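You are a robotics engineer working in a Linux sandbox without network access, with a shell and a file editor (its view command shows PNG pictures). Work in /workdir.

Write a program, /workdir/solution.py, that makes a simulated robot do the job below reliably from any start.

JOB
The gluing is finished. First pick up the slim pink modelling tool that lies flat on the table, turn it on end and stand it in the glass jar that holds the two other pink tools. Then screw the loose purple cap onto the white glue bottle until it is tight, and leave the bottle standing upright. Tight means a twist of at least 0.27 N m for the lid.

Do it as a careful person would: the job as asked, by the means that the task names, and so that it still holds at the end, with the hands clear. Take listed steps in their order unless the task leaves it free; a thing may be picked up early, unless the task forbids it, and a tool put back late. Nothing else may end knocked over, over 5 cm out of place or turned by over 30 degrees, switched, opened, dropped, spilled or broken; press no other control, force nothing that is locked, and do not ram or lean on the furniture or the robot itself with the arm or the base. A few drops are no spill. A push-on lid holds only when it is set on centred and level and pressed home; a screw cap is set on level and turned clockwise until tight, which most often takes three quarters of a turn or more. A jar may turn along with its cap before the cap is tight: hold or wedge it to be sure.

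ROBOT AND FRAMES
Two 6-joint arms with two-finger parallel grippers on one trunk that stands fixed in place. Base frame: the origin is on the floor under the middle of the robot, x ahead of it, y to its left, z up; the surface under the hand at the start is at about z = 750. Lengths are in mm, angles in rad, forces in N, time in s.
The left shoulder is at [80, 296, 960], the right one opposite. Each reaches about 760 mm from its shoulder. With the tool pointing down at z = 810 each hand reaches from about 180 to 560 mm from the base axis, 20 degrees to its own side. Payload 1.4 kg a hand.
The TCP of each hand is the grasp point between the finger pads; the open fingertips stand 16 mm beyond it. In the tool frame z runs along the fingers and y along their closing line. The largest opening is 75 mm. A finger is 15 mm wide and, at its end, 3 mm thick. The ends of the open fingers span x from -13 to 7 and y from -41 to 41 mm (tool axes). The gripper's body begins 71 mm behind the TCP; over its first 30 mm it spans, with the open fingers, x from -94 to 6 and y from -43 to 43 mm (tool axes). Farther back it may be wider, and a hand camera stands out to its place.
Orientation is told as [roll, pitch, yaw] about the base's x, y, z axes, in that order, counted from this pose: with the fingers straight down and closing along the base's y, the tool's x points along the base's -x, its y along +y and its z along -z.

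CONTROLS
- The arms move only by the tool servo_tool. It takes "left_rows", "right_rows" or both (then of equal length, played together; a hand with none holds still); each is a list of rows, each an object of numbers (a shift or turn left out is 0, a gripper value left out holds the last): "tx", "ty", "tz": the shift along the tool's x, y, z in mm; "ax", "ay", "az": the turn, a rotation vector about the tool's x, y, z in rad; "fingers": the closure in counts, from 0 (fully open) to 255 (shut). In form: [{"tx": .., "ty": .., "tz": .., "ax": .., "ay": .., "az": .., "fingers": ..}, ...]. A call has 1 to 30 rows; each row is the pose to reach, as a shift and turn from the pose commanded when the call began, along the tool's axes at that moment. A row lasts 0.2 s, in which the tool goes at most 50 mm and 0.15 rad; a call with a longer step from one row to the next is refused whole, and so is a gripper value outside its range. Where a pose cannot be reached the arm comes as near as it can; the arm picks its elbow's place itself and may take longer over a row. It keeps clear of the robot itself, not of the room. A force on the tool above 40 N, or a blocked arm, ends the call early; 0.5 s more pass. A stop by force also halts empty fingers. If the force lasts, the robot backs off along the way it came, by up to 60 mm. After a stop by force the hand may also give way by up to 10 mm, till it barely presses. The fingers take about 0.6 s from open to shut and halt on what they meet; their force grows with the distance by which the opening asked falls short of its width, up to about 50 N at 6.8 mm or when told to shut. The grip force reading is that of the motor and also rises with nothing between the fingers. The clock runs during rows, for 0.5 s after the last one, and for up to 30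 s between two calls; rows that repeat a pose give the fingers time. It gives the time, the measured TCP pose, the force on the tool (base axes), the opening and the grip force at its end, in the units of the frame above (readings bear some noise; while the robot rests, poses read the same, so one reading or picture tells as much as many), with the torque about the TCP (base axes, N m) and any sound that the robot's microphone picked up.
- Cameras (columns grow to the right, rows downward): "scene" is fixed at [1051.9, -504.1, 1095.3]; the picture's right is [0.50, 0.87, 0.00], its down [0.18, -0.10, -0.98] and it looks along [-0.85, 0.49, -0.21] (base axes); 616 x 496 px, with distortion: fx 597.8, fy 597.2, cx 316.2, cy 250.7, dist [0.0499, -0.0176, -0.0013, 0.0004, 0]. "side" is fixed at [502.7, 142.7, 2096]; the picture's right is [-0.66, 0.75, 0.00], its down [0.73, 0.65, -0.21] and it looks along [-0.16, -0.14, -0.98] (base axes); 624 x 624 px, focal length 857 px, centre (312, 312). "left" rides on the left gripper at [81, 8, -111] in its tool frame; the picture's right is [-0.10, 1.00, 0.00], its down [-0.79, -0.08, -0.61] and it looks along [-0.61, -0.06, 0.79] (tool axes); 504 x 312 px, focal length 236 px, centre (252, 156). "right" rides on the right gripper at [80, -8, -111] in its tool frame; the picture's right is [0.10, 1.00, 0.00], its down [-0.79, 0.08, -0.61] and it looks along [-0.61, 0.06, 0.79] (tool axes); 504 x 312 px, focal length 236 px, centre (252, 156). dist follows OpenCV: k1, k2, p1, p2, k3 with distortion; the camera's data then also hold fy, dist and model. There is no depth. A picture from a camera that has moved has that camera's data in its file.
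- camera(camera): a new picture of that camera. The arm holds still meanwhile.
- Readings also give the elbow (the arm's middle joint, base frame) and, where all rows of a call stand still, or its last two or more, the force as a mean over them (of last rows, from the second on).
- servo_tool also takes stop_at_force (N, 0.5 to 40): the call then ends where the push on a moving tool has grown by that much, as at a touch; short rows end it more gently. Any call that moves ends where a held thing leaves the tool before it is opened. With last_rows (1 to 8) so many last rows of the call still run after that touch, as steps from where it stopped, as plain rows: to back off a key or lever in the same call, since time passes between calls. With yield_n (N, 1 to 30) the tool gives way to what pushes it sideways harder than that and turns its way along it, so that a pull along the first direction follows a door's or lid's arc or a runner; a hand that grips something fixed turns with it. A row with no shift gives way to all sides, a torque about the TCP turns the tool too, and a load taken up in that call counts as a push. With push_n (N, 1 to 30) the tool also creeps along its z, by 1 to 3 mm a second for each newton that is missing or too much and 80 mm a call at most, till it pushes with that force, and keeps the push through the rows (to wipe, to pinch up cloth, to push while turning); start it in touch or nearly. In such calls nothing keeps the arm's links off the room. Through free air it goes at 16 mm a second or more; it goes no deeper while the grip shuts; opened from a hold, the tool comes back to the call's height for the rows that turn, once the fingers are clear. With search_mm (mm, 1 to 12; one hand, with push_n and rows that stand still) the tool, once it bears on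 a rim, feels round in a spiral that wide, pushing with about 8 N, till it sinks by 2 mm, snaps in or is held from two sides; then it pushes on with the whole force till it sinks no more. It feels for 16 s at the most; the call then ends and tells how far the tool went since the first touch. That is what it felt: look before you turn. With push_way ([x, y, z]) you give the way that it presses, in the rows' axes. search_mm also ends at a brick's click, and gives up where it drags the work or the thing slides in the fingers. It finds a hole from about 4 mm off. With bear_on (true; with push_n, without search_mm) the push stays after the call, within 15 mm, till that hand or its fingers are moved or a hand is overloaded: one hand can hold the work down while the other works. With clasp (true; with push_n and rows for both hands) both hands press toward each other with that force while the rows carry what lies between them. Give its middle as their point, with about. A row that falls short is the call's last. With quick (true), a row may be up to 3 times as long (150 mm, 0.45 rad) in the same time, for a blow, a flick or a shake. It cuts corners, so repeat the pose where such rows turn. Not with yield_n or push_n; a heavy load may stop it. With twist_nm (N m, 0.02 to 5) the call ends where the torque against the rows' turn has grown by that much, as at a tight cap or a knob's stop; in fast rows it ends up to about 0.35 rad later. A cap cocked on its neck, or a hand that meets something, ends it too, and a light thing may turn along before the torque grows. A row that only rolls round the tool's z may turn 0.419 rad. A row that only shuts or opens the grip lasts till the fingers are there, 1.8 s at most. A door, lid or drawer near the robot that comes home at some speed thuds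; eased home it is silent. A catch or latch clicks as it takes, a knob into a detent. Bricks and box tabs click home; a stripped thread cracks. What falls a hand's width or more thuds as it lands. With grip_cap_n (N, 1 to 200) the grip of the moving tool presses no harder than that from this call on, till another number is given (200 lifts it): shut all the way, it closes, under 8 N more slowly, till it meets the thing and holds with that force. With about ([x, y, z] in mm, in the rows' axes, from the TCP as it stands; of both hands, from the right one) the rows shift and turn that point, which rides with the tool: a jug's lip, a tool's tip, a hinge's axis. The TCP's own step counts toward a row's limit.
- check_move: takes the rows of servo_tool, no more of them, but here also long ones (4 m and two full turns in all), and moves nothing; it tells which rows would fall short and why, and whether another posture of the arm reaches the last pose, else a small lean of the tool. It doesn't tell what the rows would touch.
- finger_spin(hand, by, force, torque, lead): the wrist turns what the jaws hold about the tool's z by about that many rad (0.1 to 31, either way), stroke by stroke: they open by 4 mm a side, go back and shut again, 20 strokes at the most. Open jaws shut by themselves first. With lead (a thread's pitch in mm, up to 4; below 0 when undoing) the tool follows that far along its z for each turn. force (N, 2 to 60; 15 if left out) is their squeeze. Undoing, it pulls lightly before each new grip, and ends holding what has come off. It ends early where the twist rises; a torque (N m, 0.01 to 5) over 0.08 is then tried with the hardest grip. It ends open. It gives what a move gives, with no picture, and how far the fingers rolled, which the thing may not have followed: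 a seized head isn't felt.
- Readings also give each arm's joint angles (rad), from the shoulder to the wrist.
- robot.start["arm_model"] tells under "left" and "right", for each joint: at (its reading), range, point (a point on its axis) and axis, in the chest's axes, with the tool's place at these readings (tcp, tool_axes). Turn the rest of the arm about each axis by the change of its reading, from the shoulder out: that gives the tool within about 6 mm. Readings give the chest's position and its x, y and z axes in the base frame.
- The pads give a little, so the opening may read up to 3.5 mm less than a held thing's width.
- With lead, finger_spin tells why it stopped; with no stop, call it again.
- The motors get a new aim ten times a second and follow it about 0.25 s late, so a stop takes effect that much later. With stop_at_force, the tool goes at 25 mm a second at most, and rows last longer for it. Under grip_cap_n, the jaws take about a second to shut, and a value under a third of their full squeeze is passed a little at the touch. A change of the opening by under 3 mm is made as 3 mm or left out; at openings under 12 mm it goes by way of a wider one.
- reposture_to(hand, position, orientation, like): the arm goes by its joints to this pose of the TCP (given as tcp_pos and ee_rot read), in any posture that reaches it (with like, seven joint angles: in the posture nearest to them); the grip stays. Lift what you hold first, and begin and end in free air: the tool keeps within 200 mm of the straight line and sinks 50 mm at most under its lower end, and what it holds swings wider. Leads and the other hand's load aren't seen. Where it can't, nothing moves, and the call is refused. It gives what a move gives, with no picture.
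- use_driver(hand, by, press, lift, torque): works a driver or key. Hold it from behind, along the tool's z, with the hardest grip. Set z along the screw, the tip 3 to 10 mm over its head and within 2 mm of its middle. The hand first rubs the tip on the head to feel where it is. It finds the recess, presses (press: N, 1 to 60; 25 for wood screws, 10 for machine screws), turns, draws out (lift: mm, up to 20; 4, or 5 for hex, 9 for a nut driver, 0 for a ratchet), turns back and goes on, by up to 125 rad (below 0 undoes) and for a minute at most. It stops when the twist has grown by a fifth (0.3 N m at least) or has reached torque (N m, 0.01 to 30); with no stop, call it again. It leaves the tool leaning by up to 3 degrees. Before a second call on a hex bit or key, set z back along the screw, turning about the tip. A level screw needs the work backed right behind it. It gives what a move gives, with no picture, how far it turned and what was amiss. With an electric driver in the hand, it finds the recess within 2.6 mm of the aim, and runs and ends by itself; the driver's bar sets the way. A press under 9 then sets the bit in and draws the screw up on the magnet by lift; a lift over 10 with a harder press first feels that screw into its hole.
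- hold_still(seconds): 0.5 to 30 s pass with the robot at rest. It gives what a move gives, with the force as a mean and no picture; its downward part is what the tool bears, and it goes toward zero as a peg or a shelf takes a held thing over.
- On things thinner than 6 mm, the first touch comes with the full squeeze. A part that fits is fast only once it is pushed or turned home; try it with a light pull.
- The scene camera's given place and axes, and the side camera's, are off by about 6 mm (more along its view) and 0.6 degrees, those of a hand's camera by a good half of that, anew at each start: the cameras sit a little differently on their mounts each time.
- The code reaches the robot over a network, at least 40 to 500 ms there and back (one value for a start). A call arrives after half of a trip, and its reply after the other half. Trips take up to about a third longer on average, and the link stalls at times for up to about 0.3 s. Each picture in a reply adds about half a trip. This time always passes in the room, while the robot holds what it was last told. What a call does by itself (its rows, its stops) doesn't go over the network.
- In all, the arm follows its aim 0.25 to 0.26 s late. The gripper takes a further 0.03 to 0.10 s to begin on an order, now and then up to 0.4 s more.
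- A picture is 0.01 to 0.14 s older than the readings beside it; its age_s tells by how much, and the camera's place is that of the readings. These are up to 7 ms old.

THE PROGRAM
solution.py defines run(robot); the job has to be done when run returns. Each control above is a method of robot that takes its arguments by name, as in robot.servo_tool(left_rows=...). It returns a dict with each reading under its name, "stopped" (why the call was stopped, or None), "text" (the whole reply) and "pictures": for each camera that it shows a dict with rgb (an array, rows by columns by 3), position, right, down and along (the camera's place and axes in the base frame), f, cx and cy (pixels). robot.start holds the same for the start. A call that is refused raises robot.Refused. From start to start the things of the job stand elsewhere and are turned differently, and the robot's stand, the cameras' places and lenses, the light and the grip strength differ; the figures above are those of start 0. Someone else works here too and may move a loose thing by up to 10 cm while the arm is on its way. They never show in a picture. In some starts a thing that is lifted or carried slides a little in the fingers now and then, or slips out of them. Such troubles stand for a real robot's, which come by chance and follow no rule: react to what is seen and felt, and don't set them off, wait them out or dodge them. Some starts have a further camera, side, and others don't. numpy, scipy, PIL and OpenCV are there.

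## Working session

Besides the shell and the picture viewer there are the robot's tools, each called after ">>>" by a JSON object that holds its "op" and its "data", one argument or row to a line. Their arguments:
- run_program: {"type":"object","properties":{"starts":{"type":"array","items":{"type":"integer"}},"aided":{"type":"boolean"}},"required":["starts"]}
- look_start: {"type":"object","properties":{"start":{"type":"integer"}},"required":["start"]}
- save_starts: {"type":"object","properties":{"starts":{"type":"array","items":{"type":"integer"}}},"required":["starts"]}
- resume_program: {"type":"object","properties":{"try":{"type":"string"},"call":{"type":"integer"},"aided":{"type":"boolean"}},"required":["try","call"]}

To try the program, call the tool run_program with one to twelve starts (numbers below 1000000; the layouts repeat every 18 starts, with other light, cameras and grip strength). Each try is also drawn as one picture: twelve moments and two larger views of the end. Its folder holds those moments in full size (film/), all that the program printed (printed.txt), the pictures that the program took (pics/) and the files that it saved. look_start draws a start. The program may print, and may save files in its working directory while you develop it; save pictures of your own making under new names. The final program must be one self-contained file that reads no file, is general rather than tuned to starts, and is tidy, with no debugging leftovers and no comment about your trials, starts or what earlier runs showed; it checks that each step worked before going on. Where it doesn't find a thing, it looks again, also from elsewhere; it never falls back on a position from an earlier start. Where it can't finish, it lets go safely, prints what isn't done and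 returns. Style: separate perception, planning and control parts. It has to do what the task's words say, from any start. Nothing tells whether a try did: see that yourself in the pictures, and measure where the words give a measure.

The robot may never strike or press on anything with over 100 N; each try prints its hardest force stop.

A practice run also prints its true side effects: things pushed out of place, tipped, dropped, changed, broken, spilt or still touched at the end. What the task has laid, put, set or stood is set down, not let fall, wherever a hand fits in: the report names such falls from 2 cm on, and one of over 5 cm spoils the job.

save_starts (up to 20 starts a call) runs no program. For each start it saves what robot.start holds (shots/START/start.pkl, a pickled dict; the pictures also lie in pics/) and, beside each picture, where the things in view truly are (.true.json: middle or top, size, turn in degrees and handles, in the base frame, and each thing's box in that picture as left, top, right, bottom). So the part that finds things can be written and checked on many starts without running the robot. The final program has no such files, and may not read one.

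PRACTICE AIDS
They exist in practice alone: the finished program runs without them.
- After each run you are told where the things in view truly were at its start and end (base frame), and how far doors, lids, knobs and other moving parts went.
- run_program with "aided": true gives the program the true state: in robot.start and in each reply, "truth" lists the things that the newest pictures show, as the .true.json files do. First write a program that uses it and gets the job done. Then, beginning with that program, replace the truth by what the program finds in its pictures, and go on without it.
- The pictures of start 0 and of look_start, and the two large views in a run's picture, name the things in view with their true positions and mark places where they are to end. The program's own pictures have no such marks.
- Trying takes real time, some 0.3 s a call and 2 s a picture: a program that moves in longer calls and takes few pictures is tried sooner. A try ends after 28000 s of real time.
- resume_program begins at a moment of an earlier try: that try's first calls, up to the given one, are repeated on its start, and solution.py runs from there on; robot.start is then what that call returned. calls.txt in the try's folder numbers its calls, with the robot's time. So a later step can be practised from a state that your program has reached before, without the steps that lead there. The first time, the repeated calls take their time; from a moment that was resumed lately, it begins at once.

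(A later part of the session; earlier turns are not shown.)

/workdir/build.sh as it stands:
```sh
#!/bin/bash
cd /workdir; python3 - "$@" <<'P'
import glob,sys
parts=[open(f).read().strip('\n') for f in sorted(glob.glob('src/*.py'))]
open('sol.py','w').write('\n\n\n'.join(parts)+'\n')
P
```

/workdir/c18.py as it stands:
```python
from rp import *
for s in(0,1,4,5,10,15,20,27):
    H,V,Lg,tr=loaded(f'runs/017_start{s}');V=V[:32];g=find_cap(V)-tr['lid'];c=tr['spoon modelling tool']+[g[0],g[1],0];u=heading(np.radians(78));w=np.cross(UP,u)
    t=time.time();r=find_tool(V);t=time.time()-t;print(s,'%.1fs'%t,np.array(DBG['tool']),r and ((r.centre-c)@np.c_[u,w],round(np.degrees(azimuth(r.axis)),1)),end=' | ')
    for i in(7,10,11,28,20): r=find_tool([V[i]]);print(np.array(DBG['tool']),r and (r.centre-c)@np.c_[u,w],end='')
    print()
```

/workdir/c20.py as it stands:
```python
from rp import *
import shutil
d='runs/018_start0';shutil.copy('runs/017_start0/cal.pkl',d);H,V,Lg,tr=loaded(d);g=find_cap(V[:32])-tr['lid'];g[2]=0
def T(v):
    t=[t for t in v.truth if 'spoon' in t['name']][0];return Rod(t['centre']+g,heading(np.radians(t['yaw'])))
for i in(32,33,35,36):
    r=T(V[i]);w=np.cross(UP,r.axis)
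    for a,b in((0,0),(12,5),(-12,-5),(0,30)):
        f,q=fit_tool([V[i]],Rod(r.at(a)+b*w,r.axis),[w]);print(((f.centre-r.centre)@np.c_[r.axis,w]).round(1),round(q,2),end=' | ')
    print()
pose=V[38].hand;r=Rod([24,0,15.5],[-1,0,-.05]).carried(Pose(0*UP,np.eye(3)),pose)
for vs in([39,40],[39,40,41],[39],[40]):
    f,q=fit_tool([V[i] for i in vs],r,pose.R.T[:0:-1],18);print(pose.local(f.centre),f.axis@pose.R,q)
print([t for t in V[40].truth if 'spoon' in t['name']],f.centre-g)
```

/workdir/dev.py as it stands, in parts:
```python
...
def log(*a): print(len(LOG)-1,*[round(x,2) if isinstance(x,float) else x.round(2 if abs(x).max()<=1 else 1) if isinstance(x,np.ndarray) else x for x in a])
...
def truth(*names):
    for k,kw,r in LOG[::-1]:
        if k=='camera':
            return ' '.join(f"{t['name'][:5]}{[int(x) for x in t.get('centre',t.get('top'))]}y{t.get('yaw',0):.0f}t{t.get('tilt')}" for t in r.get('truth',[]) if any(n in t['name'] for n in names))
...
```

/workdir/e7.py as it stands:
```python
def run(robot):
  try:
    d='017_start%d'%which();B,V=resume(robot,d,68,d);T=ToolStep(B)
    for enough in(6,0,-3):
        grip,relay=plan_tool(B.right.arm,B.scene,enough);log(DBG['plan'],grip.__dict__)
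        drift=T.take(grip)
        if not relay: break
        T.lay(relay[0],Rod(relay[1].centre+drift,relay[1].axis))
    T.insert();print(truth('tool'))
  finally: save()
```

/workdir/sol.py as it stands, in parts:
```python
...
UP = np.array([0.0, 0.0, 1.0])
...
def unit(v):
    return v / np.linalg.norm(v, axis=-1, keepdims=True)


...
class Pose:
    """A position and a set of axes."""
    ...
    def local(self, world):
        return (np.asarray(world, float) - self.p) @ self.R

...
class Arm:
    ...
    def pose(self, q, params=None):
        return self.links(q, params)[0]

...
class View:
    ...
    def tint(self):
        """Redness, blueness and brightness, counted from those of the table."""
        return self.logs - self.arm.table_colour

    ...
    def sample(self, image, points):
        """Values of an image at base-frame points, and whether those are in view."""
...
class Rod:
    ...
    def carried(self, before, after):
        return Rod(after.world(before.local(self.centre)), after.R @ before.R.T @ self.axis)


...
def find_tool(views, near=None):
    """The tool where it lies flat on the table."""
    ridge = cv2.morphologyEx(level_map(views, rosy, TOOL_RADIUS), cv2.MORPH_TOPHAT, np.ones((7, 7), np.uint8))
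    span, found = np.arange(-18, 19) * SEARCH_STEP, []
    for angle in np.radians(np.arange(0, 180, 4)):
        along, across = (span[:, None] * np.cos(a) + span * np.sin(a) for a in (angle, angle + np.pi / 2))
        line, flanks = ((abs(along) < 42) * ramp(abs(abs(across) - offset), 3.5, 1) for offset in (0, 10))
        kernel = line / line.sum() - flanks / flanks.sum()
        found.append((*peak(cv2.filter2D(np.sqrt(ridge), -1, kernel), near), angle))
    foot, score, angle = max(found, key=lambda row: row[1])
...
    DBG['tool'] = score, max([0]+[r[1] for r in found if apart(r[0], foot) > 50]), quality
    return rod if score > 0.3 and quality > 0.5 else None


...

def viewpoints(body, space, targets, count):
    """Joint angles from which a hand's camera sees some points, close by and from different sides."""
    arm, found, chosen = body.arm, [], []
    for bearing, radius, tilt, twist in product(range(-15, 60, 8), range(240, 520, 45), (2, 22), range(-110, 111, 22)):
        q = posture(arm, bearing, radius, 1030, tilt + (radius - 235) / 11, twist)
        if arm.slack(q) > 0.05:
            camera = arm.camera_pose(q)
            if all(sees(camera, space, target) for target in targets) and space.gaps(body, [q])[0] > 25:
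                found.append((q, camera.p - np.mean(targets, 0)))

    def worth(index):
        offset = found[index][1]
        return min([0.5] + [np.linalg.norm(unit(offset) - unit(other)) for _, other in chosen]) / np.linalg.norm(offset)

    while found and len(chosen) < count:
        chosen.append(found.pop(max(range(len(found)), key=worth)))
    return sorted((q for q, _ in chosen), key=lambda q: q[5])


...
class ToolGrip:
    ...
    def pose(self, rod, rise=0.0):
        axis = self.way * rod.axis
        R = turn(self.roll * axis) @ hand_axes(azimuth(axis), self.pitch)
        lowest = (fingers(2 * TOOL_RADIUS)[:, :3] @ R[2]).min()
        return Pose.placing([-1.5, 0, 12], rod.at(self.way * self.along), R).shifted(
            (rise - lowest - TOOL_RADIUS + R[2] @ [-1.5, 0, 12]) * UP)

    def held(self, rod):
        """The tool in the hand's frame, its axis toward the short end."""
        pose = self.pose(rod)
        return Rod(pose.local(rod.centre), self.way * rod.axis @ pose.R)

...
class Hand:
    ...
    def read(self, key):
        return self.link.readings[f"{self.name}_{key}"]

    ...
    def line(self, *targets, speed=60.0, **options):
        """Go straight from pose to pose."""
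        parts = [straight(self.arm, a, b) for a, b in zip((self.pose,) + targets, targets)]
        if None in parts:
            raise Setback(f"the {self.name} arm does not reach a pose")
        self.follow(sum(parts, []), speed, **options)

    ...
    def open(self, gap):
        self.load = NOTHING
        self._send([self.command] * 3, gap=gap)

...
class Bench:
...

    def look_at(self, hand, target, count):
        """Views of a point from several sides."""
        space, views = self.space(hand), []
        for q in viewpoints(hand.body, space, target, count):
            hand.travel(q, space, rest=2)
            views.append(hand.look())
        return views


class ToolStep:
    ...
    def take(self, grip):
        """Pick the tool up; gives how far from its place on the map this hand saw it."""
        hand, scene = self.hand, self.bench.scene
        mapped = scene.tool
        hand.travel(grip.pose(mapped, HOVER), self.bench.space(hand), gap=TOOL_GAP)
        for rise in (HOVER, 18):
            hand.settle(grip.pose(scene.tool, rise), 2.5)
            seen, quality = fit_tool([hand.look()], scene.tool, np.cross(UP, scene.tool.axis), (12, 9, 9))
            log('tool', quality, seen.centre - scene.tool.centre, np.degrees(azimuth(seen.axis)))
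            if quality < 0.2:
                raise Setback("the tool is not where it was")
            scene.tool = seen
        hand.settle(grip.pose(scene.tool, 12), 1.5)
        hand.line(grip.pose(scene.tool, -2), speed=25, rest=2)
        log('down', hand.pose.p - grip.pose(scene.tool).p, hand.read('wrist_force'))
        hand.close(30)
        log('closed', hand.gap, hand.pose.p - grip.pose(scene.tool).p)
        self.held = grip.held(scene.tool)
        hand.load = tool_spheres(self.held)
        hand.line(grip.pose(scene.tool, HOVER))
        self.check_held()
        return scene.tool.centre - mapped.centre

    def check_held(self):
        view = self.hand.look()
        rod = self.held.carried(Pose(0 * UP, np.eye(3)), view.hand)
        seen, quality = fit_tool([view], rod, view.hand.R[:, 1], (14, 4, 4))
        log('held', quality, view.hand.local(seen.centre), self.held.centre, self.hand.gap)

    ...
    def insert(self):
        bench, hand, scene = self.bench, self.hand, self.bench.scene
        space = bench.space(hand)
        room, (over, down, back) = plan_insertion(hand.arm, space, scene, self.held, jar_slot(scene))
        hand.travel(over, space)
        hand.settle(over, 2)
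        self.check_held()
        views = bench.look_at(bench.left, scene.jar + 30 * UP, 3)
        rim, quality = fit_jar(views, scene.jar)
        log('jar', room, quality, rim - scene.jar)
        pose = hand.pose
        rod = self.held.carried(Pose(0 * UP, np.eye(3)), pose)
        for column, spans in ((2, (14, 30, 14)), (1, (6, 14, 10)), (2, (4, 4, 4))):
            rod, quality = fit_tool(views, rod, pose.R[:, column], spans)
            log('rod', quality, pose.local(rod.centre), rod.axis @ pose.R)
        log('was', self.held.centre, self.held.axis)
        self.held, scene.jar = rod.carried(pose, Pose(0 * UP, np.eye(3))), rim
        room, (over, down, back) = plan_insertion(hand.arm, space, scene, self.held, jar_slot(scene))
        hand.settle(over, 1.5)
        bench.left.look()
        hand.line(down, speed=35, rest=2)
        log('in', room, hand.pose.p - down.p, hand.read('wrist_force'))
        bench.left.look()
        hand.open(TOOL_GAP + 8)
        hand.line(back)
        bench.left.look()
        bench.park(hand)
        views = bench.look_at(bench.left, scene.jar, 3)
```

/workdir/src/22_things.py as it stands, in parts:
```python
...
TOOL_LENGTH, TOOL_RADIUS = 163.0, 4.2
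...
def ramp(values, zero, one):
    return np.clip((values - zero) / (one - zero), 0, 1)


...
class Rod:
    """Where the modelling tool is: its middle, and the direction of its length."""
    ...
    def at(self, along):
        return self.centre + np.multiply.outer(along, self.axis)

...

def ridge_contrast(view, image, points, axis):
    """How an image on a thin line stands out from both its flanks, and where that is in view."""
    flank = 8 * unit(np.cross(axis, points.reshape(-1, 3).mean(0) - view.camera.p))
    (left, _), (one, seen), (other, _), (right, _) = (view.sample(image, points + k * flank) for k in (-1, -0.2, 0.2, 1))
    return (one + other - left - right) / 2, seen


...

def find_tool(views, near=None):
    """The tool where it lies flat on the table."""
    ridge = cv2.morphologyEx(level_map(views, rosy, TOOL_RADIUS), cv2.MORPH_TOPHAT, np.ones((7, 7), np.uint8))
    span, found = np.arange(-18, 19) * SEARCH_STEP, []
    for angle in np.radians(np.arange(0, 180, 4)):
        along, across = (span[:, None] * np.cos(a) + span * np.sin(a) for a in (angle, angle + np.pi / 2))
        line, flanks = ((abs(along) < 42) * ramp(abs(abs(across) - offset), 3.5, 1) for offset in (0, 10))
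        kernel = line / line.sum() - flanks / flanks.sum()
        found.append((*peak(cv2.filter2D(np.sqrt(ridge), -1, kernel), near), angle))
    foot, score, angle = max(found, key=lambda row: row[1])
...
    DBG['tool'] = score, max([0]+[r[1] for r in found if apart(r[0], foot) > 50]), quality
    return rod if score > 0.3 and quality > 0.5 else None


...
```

```bash
cd /workdir; python - <<'EOF'
s=open('src/22_things.py').read()
a=s.index("def ridge_contrast");b=s.index("def find_tool")
s=s[:a]+'''def cross_sections(view, points, axis, offsets):
    """Redness and blueness at offsets across a thin line, less those of its flanks; and where it is in view."""
    image = view.tint[..., :2].clip([-0.15, -0.1], [0.3, 0.4]).astype(np.float32)
    across = unit(np.cross(axis, points.reshape(-1, 3).mean(0) - view.camera.p))
    values, seen = zip(*(view.sample(image, points + offset * across) for offset in (-8, 8, *offsets)))
    return np.array(values[2:]) - (values[0] + values[1]) / 2, np.all(seen[2:], 0)


def tool_parts(along):
    """One on the tool's pink handle, and one on all of it with its white ends."""
    return np.stack([ramp(abs(along), 45, 42), ramp(abs(along), TOOL_LENGTH / 2 + 1, TOOL_LENGTH / 2 - 6)], -1)


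def fit_tool(views, rod, sideways, sway=8.0, slide=20.0):
    """Swing a rod's ends in the `sideways` directions and slide it till it fits; gives it and the fit's quality."""
    trusts = [(200 / np.linalg.norm(view.camera.p - rod.centre)) ** 2 for view in views]
    steps = np.stack(np.meshgrid(*[np.linspace(-sway, sway, 15)] * 2), -1).reshape(-1, 2)
    for scale in (1, 0.35, 0.12):
        along = np.arange(-78.0, 79, 3)
        look = tool_parts(along) @ [[0.17, 0.05], [-0.08, 0.11]]
        for across in sideways:
            points = rod.at(along) + np.multiply.outer(scale * steps @ [0.5 - along / 156, 0.5 + along / 156], across)
            scores = -1e-4 * abs(steps).sum(1)
            for view, trust in zip(views, trusts):
                values, seen = cross_sections(view, points, rod.axis, (-2, 0, 2))
                scores += trust * ((values.mean(0) * look).sum(2) * seen).sum(1)
            best = points[scores.argmax()]
            rod = Rod((best[0] + best[-1]) / 2, best[-1] - best[0])
        along, total, weight = np.arange(-115.0, 116), 0, 1e-6
        for view, trust in zip(views, trusts):
            values, seen = cross_sections(view, rod.at(along)[None], rod.axis, (-3, -1.5, 0, 1.5, 3))
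            total, weight = total + trust * seen.T * ramp(values.max(0)[0], 0.03, [0.11, 0.12]), weight + trust * seen.T
        profile, weight = ndimage.grey_closing(total / weight, (7, 1)), weight.clip(0, 1)
        shifts = np.arange(-slide, slide + 0.1, 0.5)
        misses = (weight * (profile - tool_parts(along - shifts[:, None])) ** 2).sum((1, 2))
        shift = shifts[(misses + 0.003 * shifts ** 2).argmin()]
        rod = Rod(rod.at(shift), rod.axis)
    blank = (weight * (tool_parts(along - shift) ** 2 + profile ** 2)).sum()
    return rod, float((blank - misses.min()) / (blank + 12))


'''+s[b:]
open('src/22_things.py','w').write(s)
EOF
sh build.sh; python c20.py; python c18.py | cut -c1-190
```

```text
Traceback (most recent call last):
  File "/workdir/c20.py", line 9, in <module>
    f,q=fit_tool([V[i]],Rod(r.at(a)+b*w,r.axis),[w]);print(((f.centre-r.centre)@np.c_[r.axis,w]).round(1),round(q,2),end=' | ')
        ~~~~~~~~^^^^^^^^^^^^^^^^^^^^^^^^^^^^^^^^^^^^
  File "/workdir/sol.py", line 669, in fit_tool
    total, weight = total + trust * seen.T * ramp(values.max(0)[0], 0.03, [0.11, 0.12]), weight + trust * seen.T
                                             ~~~~^^^^^^^^^^^^^^^^^^^^^^^^^^^^^^^^^^^^^^
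  File "/workdir/sol.py", line 469, in ramp
    return np.clip((values - zero) / (one - zero), 0, 1)
                                      ~~~~^~~~~~
TypeError: unsupported operand type(s) for -: 'list' and 'float'
Traceback (most recent call last):
  File "/workdir/c18.py", line 4, in <module>
    t=time.time();r=find_tool(V);t=time.time()-t;print(s,'%.1fs'%t,np.array(DBG['tool']),r and ((r.centre-c)@np.c_[u,w],round(np.degrees(azimuth(r.axis)),1)),end=' | ')
                    ~~~~~~~~~^^^
  File "/workdir/sol.py", line 689, in find_tool
    rod, quality = fit_tool(views, Rod(foot + TOOL_RADIUS * UP, heading(angle)), [heading(angle + np.pi / 2)])
                   ~~~~~~~~^^^^^^^^^^^^^^^^^^^^^^^^^^^^^^^^^^^^^^^^^^^^^^^^^^^^^^^^^^^^^^^^^^^^^^^^^^^^^^^^^^^
  File "/workdir/sol.py", line 669, in fit_tool
    total, weight = total + trust * seen.T * ramp(values.max(0)[0], 0.03, [0.11, 0.12]), weight + trust * seen.T
                                             ~~~~^^^^^^^^^^^^^^^^^^^^^^^^^^^^^^^^^^^^^^
  File "/workdir/sol.py", line 469, in ramp
    return np.clip((values - zero) / (one - zero), 0, 1)
                                      ~~~~^~~~~~
TypeError: unsupported operand type(s) for -: 'list' and 'float'
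```

```bash
cd /workdir; sed -i 's/0.03, \[0.11, 0.12\])/0.03, 0.11)/' src/22_things.py; sh build.sh; python c20.py; python c18.py | cut -c1-190
```

```text
[ 4.  -2.1] 0.94 | [ 3.5 -1.9] 0.94 | [ 3.5 -2.1] 0.94 | [18.  40.8] 0.5 | 
[ 3.  -2.8] 0.96 | [ 3.  -2.8] 0.96 | [ 3.  -2.8] 0.96 | [18.5 39.9] 0.61 | 
[ 3.  -2.5] 0.96 | [ 9.  -2.5] 0.96 | [ 2.5 -2.5] 0.96 | [-48.3  27.1] 0.28 | 
[ 3.5 -4.9] 0.97 | [ 3.5 -4.9] 0.97 | [ 3.5 -4.9] 0.97 | [59.8 33.7] 0.4 | 
[17.51  1.22 11.01] [-1.    0.01  0.06] 0.8781599087810534
[15.5   1.88  9.33] [-1.   -0.02  0.02] 0.7987587742394332
[ 33.47 -14.33   9.83] [-1.   -0.04  0.02] 0.7977929055321363
[17.02 -0.77 12.43] [-1.   -0.    0.07] 0.8537598699042577
[{'name': 'spoon modelling tool', 'centre': [521.0, 41.0, 988.0], 'size': [163.0, 9.0, 8.0], 'yaw': -94.0, 'tilt': 93, 'foot_top_z': [907.0, 1070.0]}] [524.13  40.01 983.06]
0 1.3s [0.66 0.31 0.96] (array([0.98, 0.82]), np.float64(77.6)) | [0.41 0.28 0.62] [357.78 212.03][0.7  0.36 0.88] [-0.97 -0.68][0.71 0.55 0.88] [2.44 1.92][0.67 0.59 0.86] [0.47 0.66][0.7  
1 1.2s [0.65 0.3  0.96] (array([0.7 , 0.93]), np.float64(77.6)) | [0.67 0.51 0.83] [ 1.24 -0.01][0.69 0.35 0.87] [-0.27 -0.18][0.54 0.34 0.73] [166.5  -52.94][0.65 0.49 0.88] [-0.25  1.2 ][0
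4 1.2s [0.67 0.32 0.96] (array([ 1.56, -0.45]), np.float64(77.5)) | [0.71 0.5  0.88] [ 1.11 -1.11][0.73 0.47 0.89] [ 0.66 -1.51][0.42 0.38 0.73] [166.76 -67.56][0.69 0.47 0.89] [ 1.61 -0.08]
5 1.3s [0.64 0.31 0.96] (array([2.54, 1.84]), np.float64(77.6)) | [0.38 0.29 0.6 ] [363.01 192.3 ][0.67 0.6  0.86] [1.14 0.72][0.69 0.52 0.86] [4.55 2.16][0.65 0.61 0.67] [133.72 -63.63][0.6
10 1.2s [0.64 0.3  0.96] (array([2.14, 3.06]), np.float64(77.1)) | [0.56 0.44 0.63] [374.65 194.47][0.66 0.42 0.86] [-0.78  1.25][0.68 0.46 0.88] [2.66 3.52][0.66 0.64 0.87] [2.64 3.12][0.6 
15 1.3s [0.68 0.35 0.96] (array([1.77, 2.03]), np.float64(77.2)) | [0.44 0.37 0.82] [-0.88  1.83][0.73 0.48 0.85] [0.82 1.35][0.54 0.38 0.79] [160.95 -84.73][0.65 0.5  0.88] [0.78 2.32][0.6 
20 1.2s [0.66 0.31 0.96] (array([1.86, 0.66]), np.float64(77.9)) | [0.41 0.4  0.42] None[0.69 0.52 0.86] [ 0.86 -0.38][0.53 0.4  0.74] [173.54 -79.  ][0.65 0.6  0.86] [0.86 0.5 ][0.73 0.58 0
27 1.2s [0.67 0.28 0.96] (array([2.32, 1.06]), np.float64(77.4)) | [0.56 0.53 0.58] [376.2  209.61][0.72 0.38 0.87] [ 0.92 -0.27][0.71 0.41 0.89] [3.82 2.05][0.64 0.45 0.88] [0.88 0.79][0.61
```

```bash
cd /workdir; sed -i 's/quality > 0.5 else/quality > 0.78 else/' src/22_things.py; python - <<'EOF'
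s=open('src/50_job.py').read()
s=s.replace("def look_at(self, hand, target, count):","def look_at(self, hand, targets, count):").replace("space, target, count)","space, targets, count)").replace("Views of a point","Views of some points")
s=s.replace("np.cross(UP, scene.tool.axis), (12, 9, 9))","[np.cross(UP, scene.tool.axis)], 10, 15)").replace("quality < 0.2:","quality < 0.8:")
a=s.index("    def check_held");b=s.index("    def lay")
s=s[:a]+s[b:]
s=s.replace("        self.check_held()\n","")
s=s.replace("views = bench.look_at(bench.left, scene.jar + 30 * UP, 3)","rod = self.held.carried(Pose(0 * UP, np.eye(3)), hand.pose)\n        views = bench.look_at(bench.left, [scene.jar, rod.centre - 15 * UP], 3)")
a=s.index("        rod = self.held.carried(Pose(0 * UP, np.eye(3)), pose)");b=s.index("        log('was'")
s=s[:a]+"        rod, quality = fit_tool(views, rod, pose.R.T[:0:-1], 18)\n        log('rod', quality, pose.local(rod.centre), rod.axis @ pose.R)\n"+s[b:]
s=s.replace("bench.look_at(bench.left, scene.jar, 3)","bench.look_at(bench.left, [scene.jar], 2)")
s=s.replace("        bench.left.look()\n        hand.line(down","        hand.line(down")
s=s.replace("        bench.left.look()\n","        bench.left.look();print(truth('spoon'))\n")
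open('src/50_job.py','w').write(s)
EOF
sh build.sh; cat sol.py dev.py e7.py > solution.py
```

```text
(no output)
```

>>> {"op": "resume_program", "data": {
  "try": "017_start5",
  "call": 68,
  "aided": true
}}

```text
start 5: the program crashed; ended at 137 s after 13 calls; force stops 0; side effects: tool spoon is still touched; picture: runs/019_start5/film.png
truly, at the start (base frame, mm): spoon modelling tool middle [551.0, -103.0, 754.0], turned 78.0 degrees; tool jar top [590.0, 11.0, 756.0], turned 111.0 degrees; glue bottle middle [492.0, 168.0, 826.0], turned 6.0 degrees; paint brush middle [391.0, 144.0, 837.0], turned 90.0 degrees; paint brush middle [384.0, 101.0, 838.0], turned 91.0 degrees; paint brush middle [425.0, 116.0, 837.0], turned 90.0 degrees; brush cup middle [400.0, 120.0, 795.0], turned 90.0 degrees; banding wheel plate middle [435.0, 285.0, 800.0], turned to -0.0 degrees (shut 0.0, open 360.0); clear plastic bag middle [452.0, -282.0, 770.0]; banding wheel middle [435.0, 285.0, 770.0], turned 90.0 degrees; white clay ball middle [447.0, -306.0, 772.0]; lid middle [470.0, 60.0, 759.0], turned 90.0 degrees; toothpick middle [345.0, -35.0, 751.0], turned 88.0 degrees; lid middle [595.0, -260.0, 969.0], turned 130.0 degrees; magenta clay pendant middle [381.0, -55.0, 755.0], turned 108.0 degrees; pink booklet cover middle [380.0, -189.0, 753.0], turned to -0.0 degrees (shut 0.0, open 178.0)
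truly, at the end (base frame, mm): spoon modelling tool middle [552.0, -103.0, 754.0], turned 78.0 degrees; tool jar top [590.0, 11.0, 756.0], turned 111.0 degrees; glue bottle middle [492.0, 168.0, 826.0], turned 6.0 degrees; sunflower bead middle [488.0, -144.0, 757.0], turned 114.0 degrees; small paint pot lid middle [504.0, -78.0, 760.0], turned 90.0 degrees; small paint pot middle [504.0, -78.0, 756.0], turned 90.0 degrees; candle glass middle [630.0, -148.0, 780.0], turned 90.0 degrees; tea light middle [631.0, -147.0, 765.0], turned 90.0 degrees; small black dish middle [607.0, -63.0, 759.0], turned 90.0 degrees; clay flower middle [614.0, -66.0, 769.0], turned 90.0 degrees; torn brown paper middle [431.0, -134.0, 750.0], its own corners [[519.0, -157.0, 751.0], [499.0, -73.0, 750.0], [343.0, -110.0, 750.0], [364.0, -195.0, 750.0]], 100% lying open; white cord middle [455.0, -67.0, 751.0]; short white cord middle [467.0, -55.0, 751.0]; cord offcut middle [408.0, -108.0, 751.0]; water bottle middle [595.0, -260.0, 862.0], turned 130.0 degrees; glass tool jar middle [590.0, 11.0, 809.0], turned 111.0 degrees
truly, parts that move: banding wheel plate turns from 0 (shut) to 360 (open) degrees: -0 at the start, -0 to -0 on the way, -0 at the end; pink booklet cover turns from 0 (shut) to 178 (open) degrees: -0 at the start, -0 to -0 on the way, -0 at the end; resin lamp drawer slides from 0 (shut) to 100 (open) mm: 0 at the start, 0 to 0 on the way, 0 at the end
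68 (-1.6868797540664673, np.float64(10.136170164741438), 40) {'way': 1, 'along': -36, 'pitch': np.float64(0.0), 'roll': np.float64(-0.10471975511965978)}
73 tool 0.96 [5.5 2.4 0. ] 77.49
76 tool 0.95 [ 1.  -1.2  0. ] 77.85
80 down [ 1.1 -0.1  0.9] [0.8, 0.6, 2.6]
Traceback (most recent call last):
  File "solution.py", line 1467, in run
    drift=T.take(grip)
  File "solution.py", line 1391, in take
    hand.close(30)
    ~~~~~~~~~~^^^^
  File "solution.py", line 1333, in close
    self._send([self.command] * 6, gap=0, grip_cap_n=force)
    ~~~~~~~~~~^^^^^^^^^^^^^^^^^^^^^^^^^^^^^^^^^^^^^^^^^^^^^
  File "solution.py", line 1280, in _send
    raise Setback(f"the {self.name} arm stopped: {reply['stopped'] or 'out of reach'}")
<run_path>.Setback: the right arm stopped: stopped in row 2 (right hand): the held thing left the tool; the commanded pose is now the measured one
```

>>> {"op": "resume_program", "data": {
  "try": "017_start1",
  "call": 68,
  "aided": true
}}

```text
start 1: the program ran to its end; ended at 247 s after 56 calls; force stops 0; side effects: none; picture: runs/020_start1/film.png
truly, at the start (base frame, mm): spoon modelling tool middle [451.0, -53.0, 754.0], turned 78.0 degrees; tool jar top [490.0, 61.0, 756.0], turned 111.0 degrees; glue bottle middle [392.0, 178.0, 826.0], turned 93.0 degrees; white clay ball middle [347.0, -256.0, 772.0]; water bottle middle [495.0, -210.0, 862.0], turned 130.0 degrees; clear plastic bag middle [352.0, -232.0, 770.0]; lid middle [495.0, -210.0, 969.0], turned 130.0 degrees; paint brush middle [291.0, 194.0, 837.0], turned 90.0 degrees; paint brush middle [284.0, 150.0, 838.0], turned 91.0 degrees; paint brush middle [326.0, 165.0, 837.0], turned 90.0 degrees; brush cup middle [300.0, 170.0, 795.0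], turned 90.0 degrees; pink booklet cover middle [280.0, -139.0, 753.0], turned to -0.0 degrees (shut 0.0, open 178.0); pink booklet middle [280.0, -138.0, 751.0], turned -74.0 degrees; sunflower bead middle [388.0, -94.0, 757.0], turned 114.0 degrees; torn brown paper middle [331.0, -84.0, 750.0], its own corners [[419.0, -107.0, 751.0], [399.0, -23.0, 750.0], [243.0, -60.0, 750.0], [264.0, -145.0, 750.0]], 100% lying open; candle glass middle [530.0, -98.0, 780.0], turned 90.0 degrees
truly, at the end (base frame, mm): spoon modelling tool middle [604.0, -193.0, 754.0], turned 79.0 degrees; tool jar top [490.0, 61.0, 756.0], turned 111.0 degrees; glue bottle middle [392.0, 178.0, 826.0], turned 93.0 degrees; ball modelling tool middle [487.0, 66.0, 825.0], turned 116.0 degrees; cone modelling tool middle [497.0, 73.0, 826.0], turned 129.0 degrees; glass tool jar middle [490.0, 61.0, 809.0], turned 111.0 degrees; lid middle [495.0, -210.0, 969.0], turned 130.0 degrees; clay flower middle [514.0, -16.0, 769.0], turned 90.0 degrees; small black dish middle [507.0, -14.0, 759.0], turned 90.0 degrees; paint brush middle [326.0, 165.0, 837.0], turned 90.0 degrees; white clay charm middle [545.0, 58.0, 754.0], turned 90.0 degrees; small paint pot lid middle [404.0, -29.0, 760.0], turned 90.0 degrees; candle glass middle [530.0, -98.0, 780.0], turned 90.0 degrees; small paint pot middle [404.0, -29.0, 756.0], turned 90.0 degrees; yellow clay pellet middle [575.0, 14.0, 753.0], turned 122.0 degrees; tea light middle [531.0, -97.0, 765.0], turned 90.0 degrees
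truly, parts that move: pink booklet cover turns from 0 (shut) to 178 (open) degrees: -0 at the start, -0 to -0 on the way, -0 at the end; banding wheel plate turns from 0 (shut) to 360 (open) degrees: -0 at the start, -0 to -0 on the way, -0 at the end; resin lamp button slides from 0 (shut) to 2 (open) mm: -0 at the start, -0 to -0 on the way, -0 at the end; resin lamp drawer slides from 0 (shut) to 100 (open) mm: 0 at the start, 0 to 0 on the way, 0 at the end
68 (np.float64(-31.858402729034424), np.float64(9.03046460681497), 30) {'way': 1, 'along': -30, 'pitch': np.float64(0.5235987755982988), 'roll': np.float64(0.0)}
70 tool 0.95 [2.3 0.  0. ] 78.43
73 tool 0.93 [-0.1  2.1  0. ] 78.27
79 down [ 0.3  0.  -1.1] [0.4, -1.2, 1.5]
80 closed 8.2 [-0.6  0.4 -2. ]
90 (np.float64(12.0), np.float64(12.0), 30) {'way': -1, 'along': 36.0, 'pitch': np.float64(-0.24434609527920614), 'roll': np.float64(0.0)}
94 tool 0.97 [0.99 0.81 0.  ] 77.82
96 tool 0.97 [0.37 0.94 0.  ] 78.06
101 down [-0.2  -0.24 -0.71] [-2.0, 0.6, 1.6]
102 closed 0.3 [2.1 0.5 1.1]
111 jar 14.97 0.48 [ 0.1 -1.6 -0.7]
111 rod 0.65 [ 67.6 -10.5  19.5] [-0.92  0.29 -0.25]
111 was [33.  -0.  22.4] [-0.97  0.   -0.24]
114 in 21.21 [-0.3  0.3  1.1] [-0.1, -0.2, 2.6]
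spoon[604, -193, 754]y79t0
spoon[604, -193, 754]y79t0
spoon[604, -193, 754]y79t0 tool [490, 61, 756]y111tNone ball [487, 66, 825]y116t69 cone [497, 73, 826]y129t73 glass[490, 61, 809]y111t0
```

```bash
cd /workdir && ls && wc -l src/*.py
```

```text
__pycache__
a1.py
a2.py
a3.py
a4.py
a5.py
a6.py
a7.py
build.sh
c1.py
c10.py
c11.py
c12.py
c13.py
c14.py
c15.py
c16.py
c17.py
c18.py
c19.py
c1b.py
c2.py
c20.py
c3.py
c4.py
c5.py
c6.py
c7.py
c8.py
c9.py
cal.pkl
dev.py
e2.py
e3.py
e4.py
e5.py
e6.py
e7.py
exp_head.py
kin.py
lib.py
m6.py
mont.py
old_30_space.py
pics
ref.png
ref.py
rp.py
runs
shots
sol.py
solution.py
src
start0
summ.py
t1.py
t10.py
t2.py
t3.py
t4.py
t5.py
t6.py
t7.py
t8.py
t9.py
truepose.py
v
world.py
   16 src/00_head.py
  202 src/10_geometry.py
   61 src/20_views.py
  167 src/21_calib.py
  240 src/22_things.py
  131 src/23_heights.py
   50 src/25_scene.py
  124 src/30_space.py
   53 src/35_plans.py
  124 src/36_toolplans.py
  150 src/40_control.py
   91 src/50_job.py
 1409 total
```

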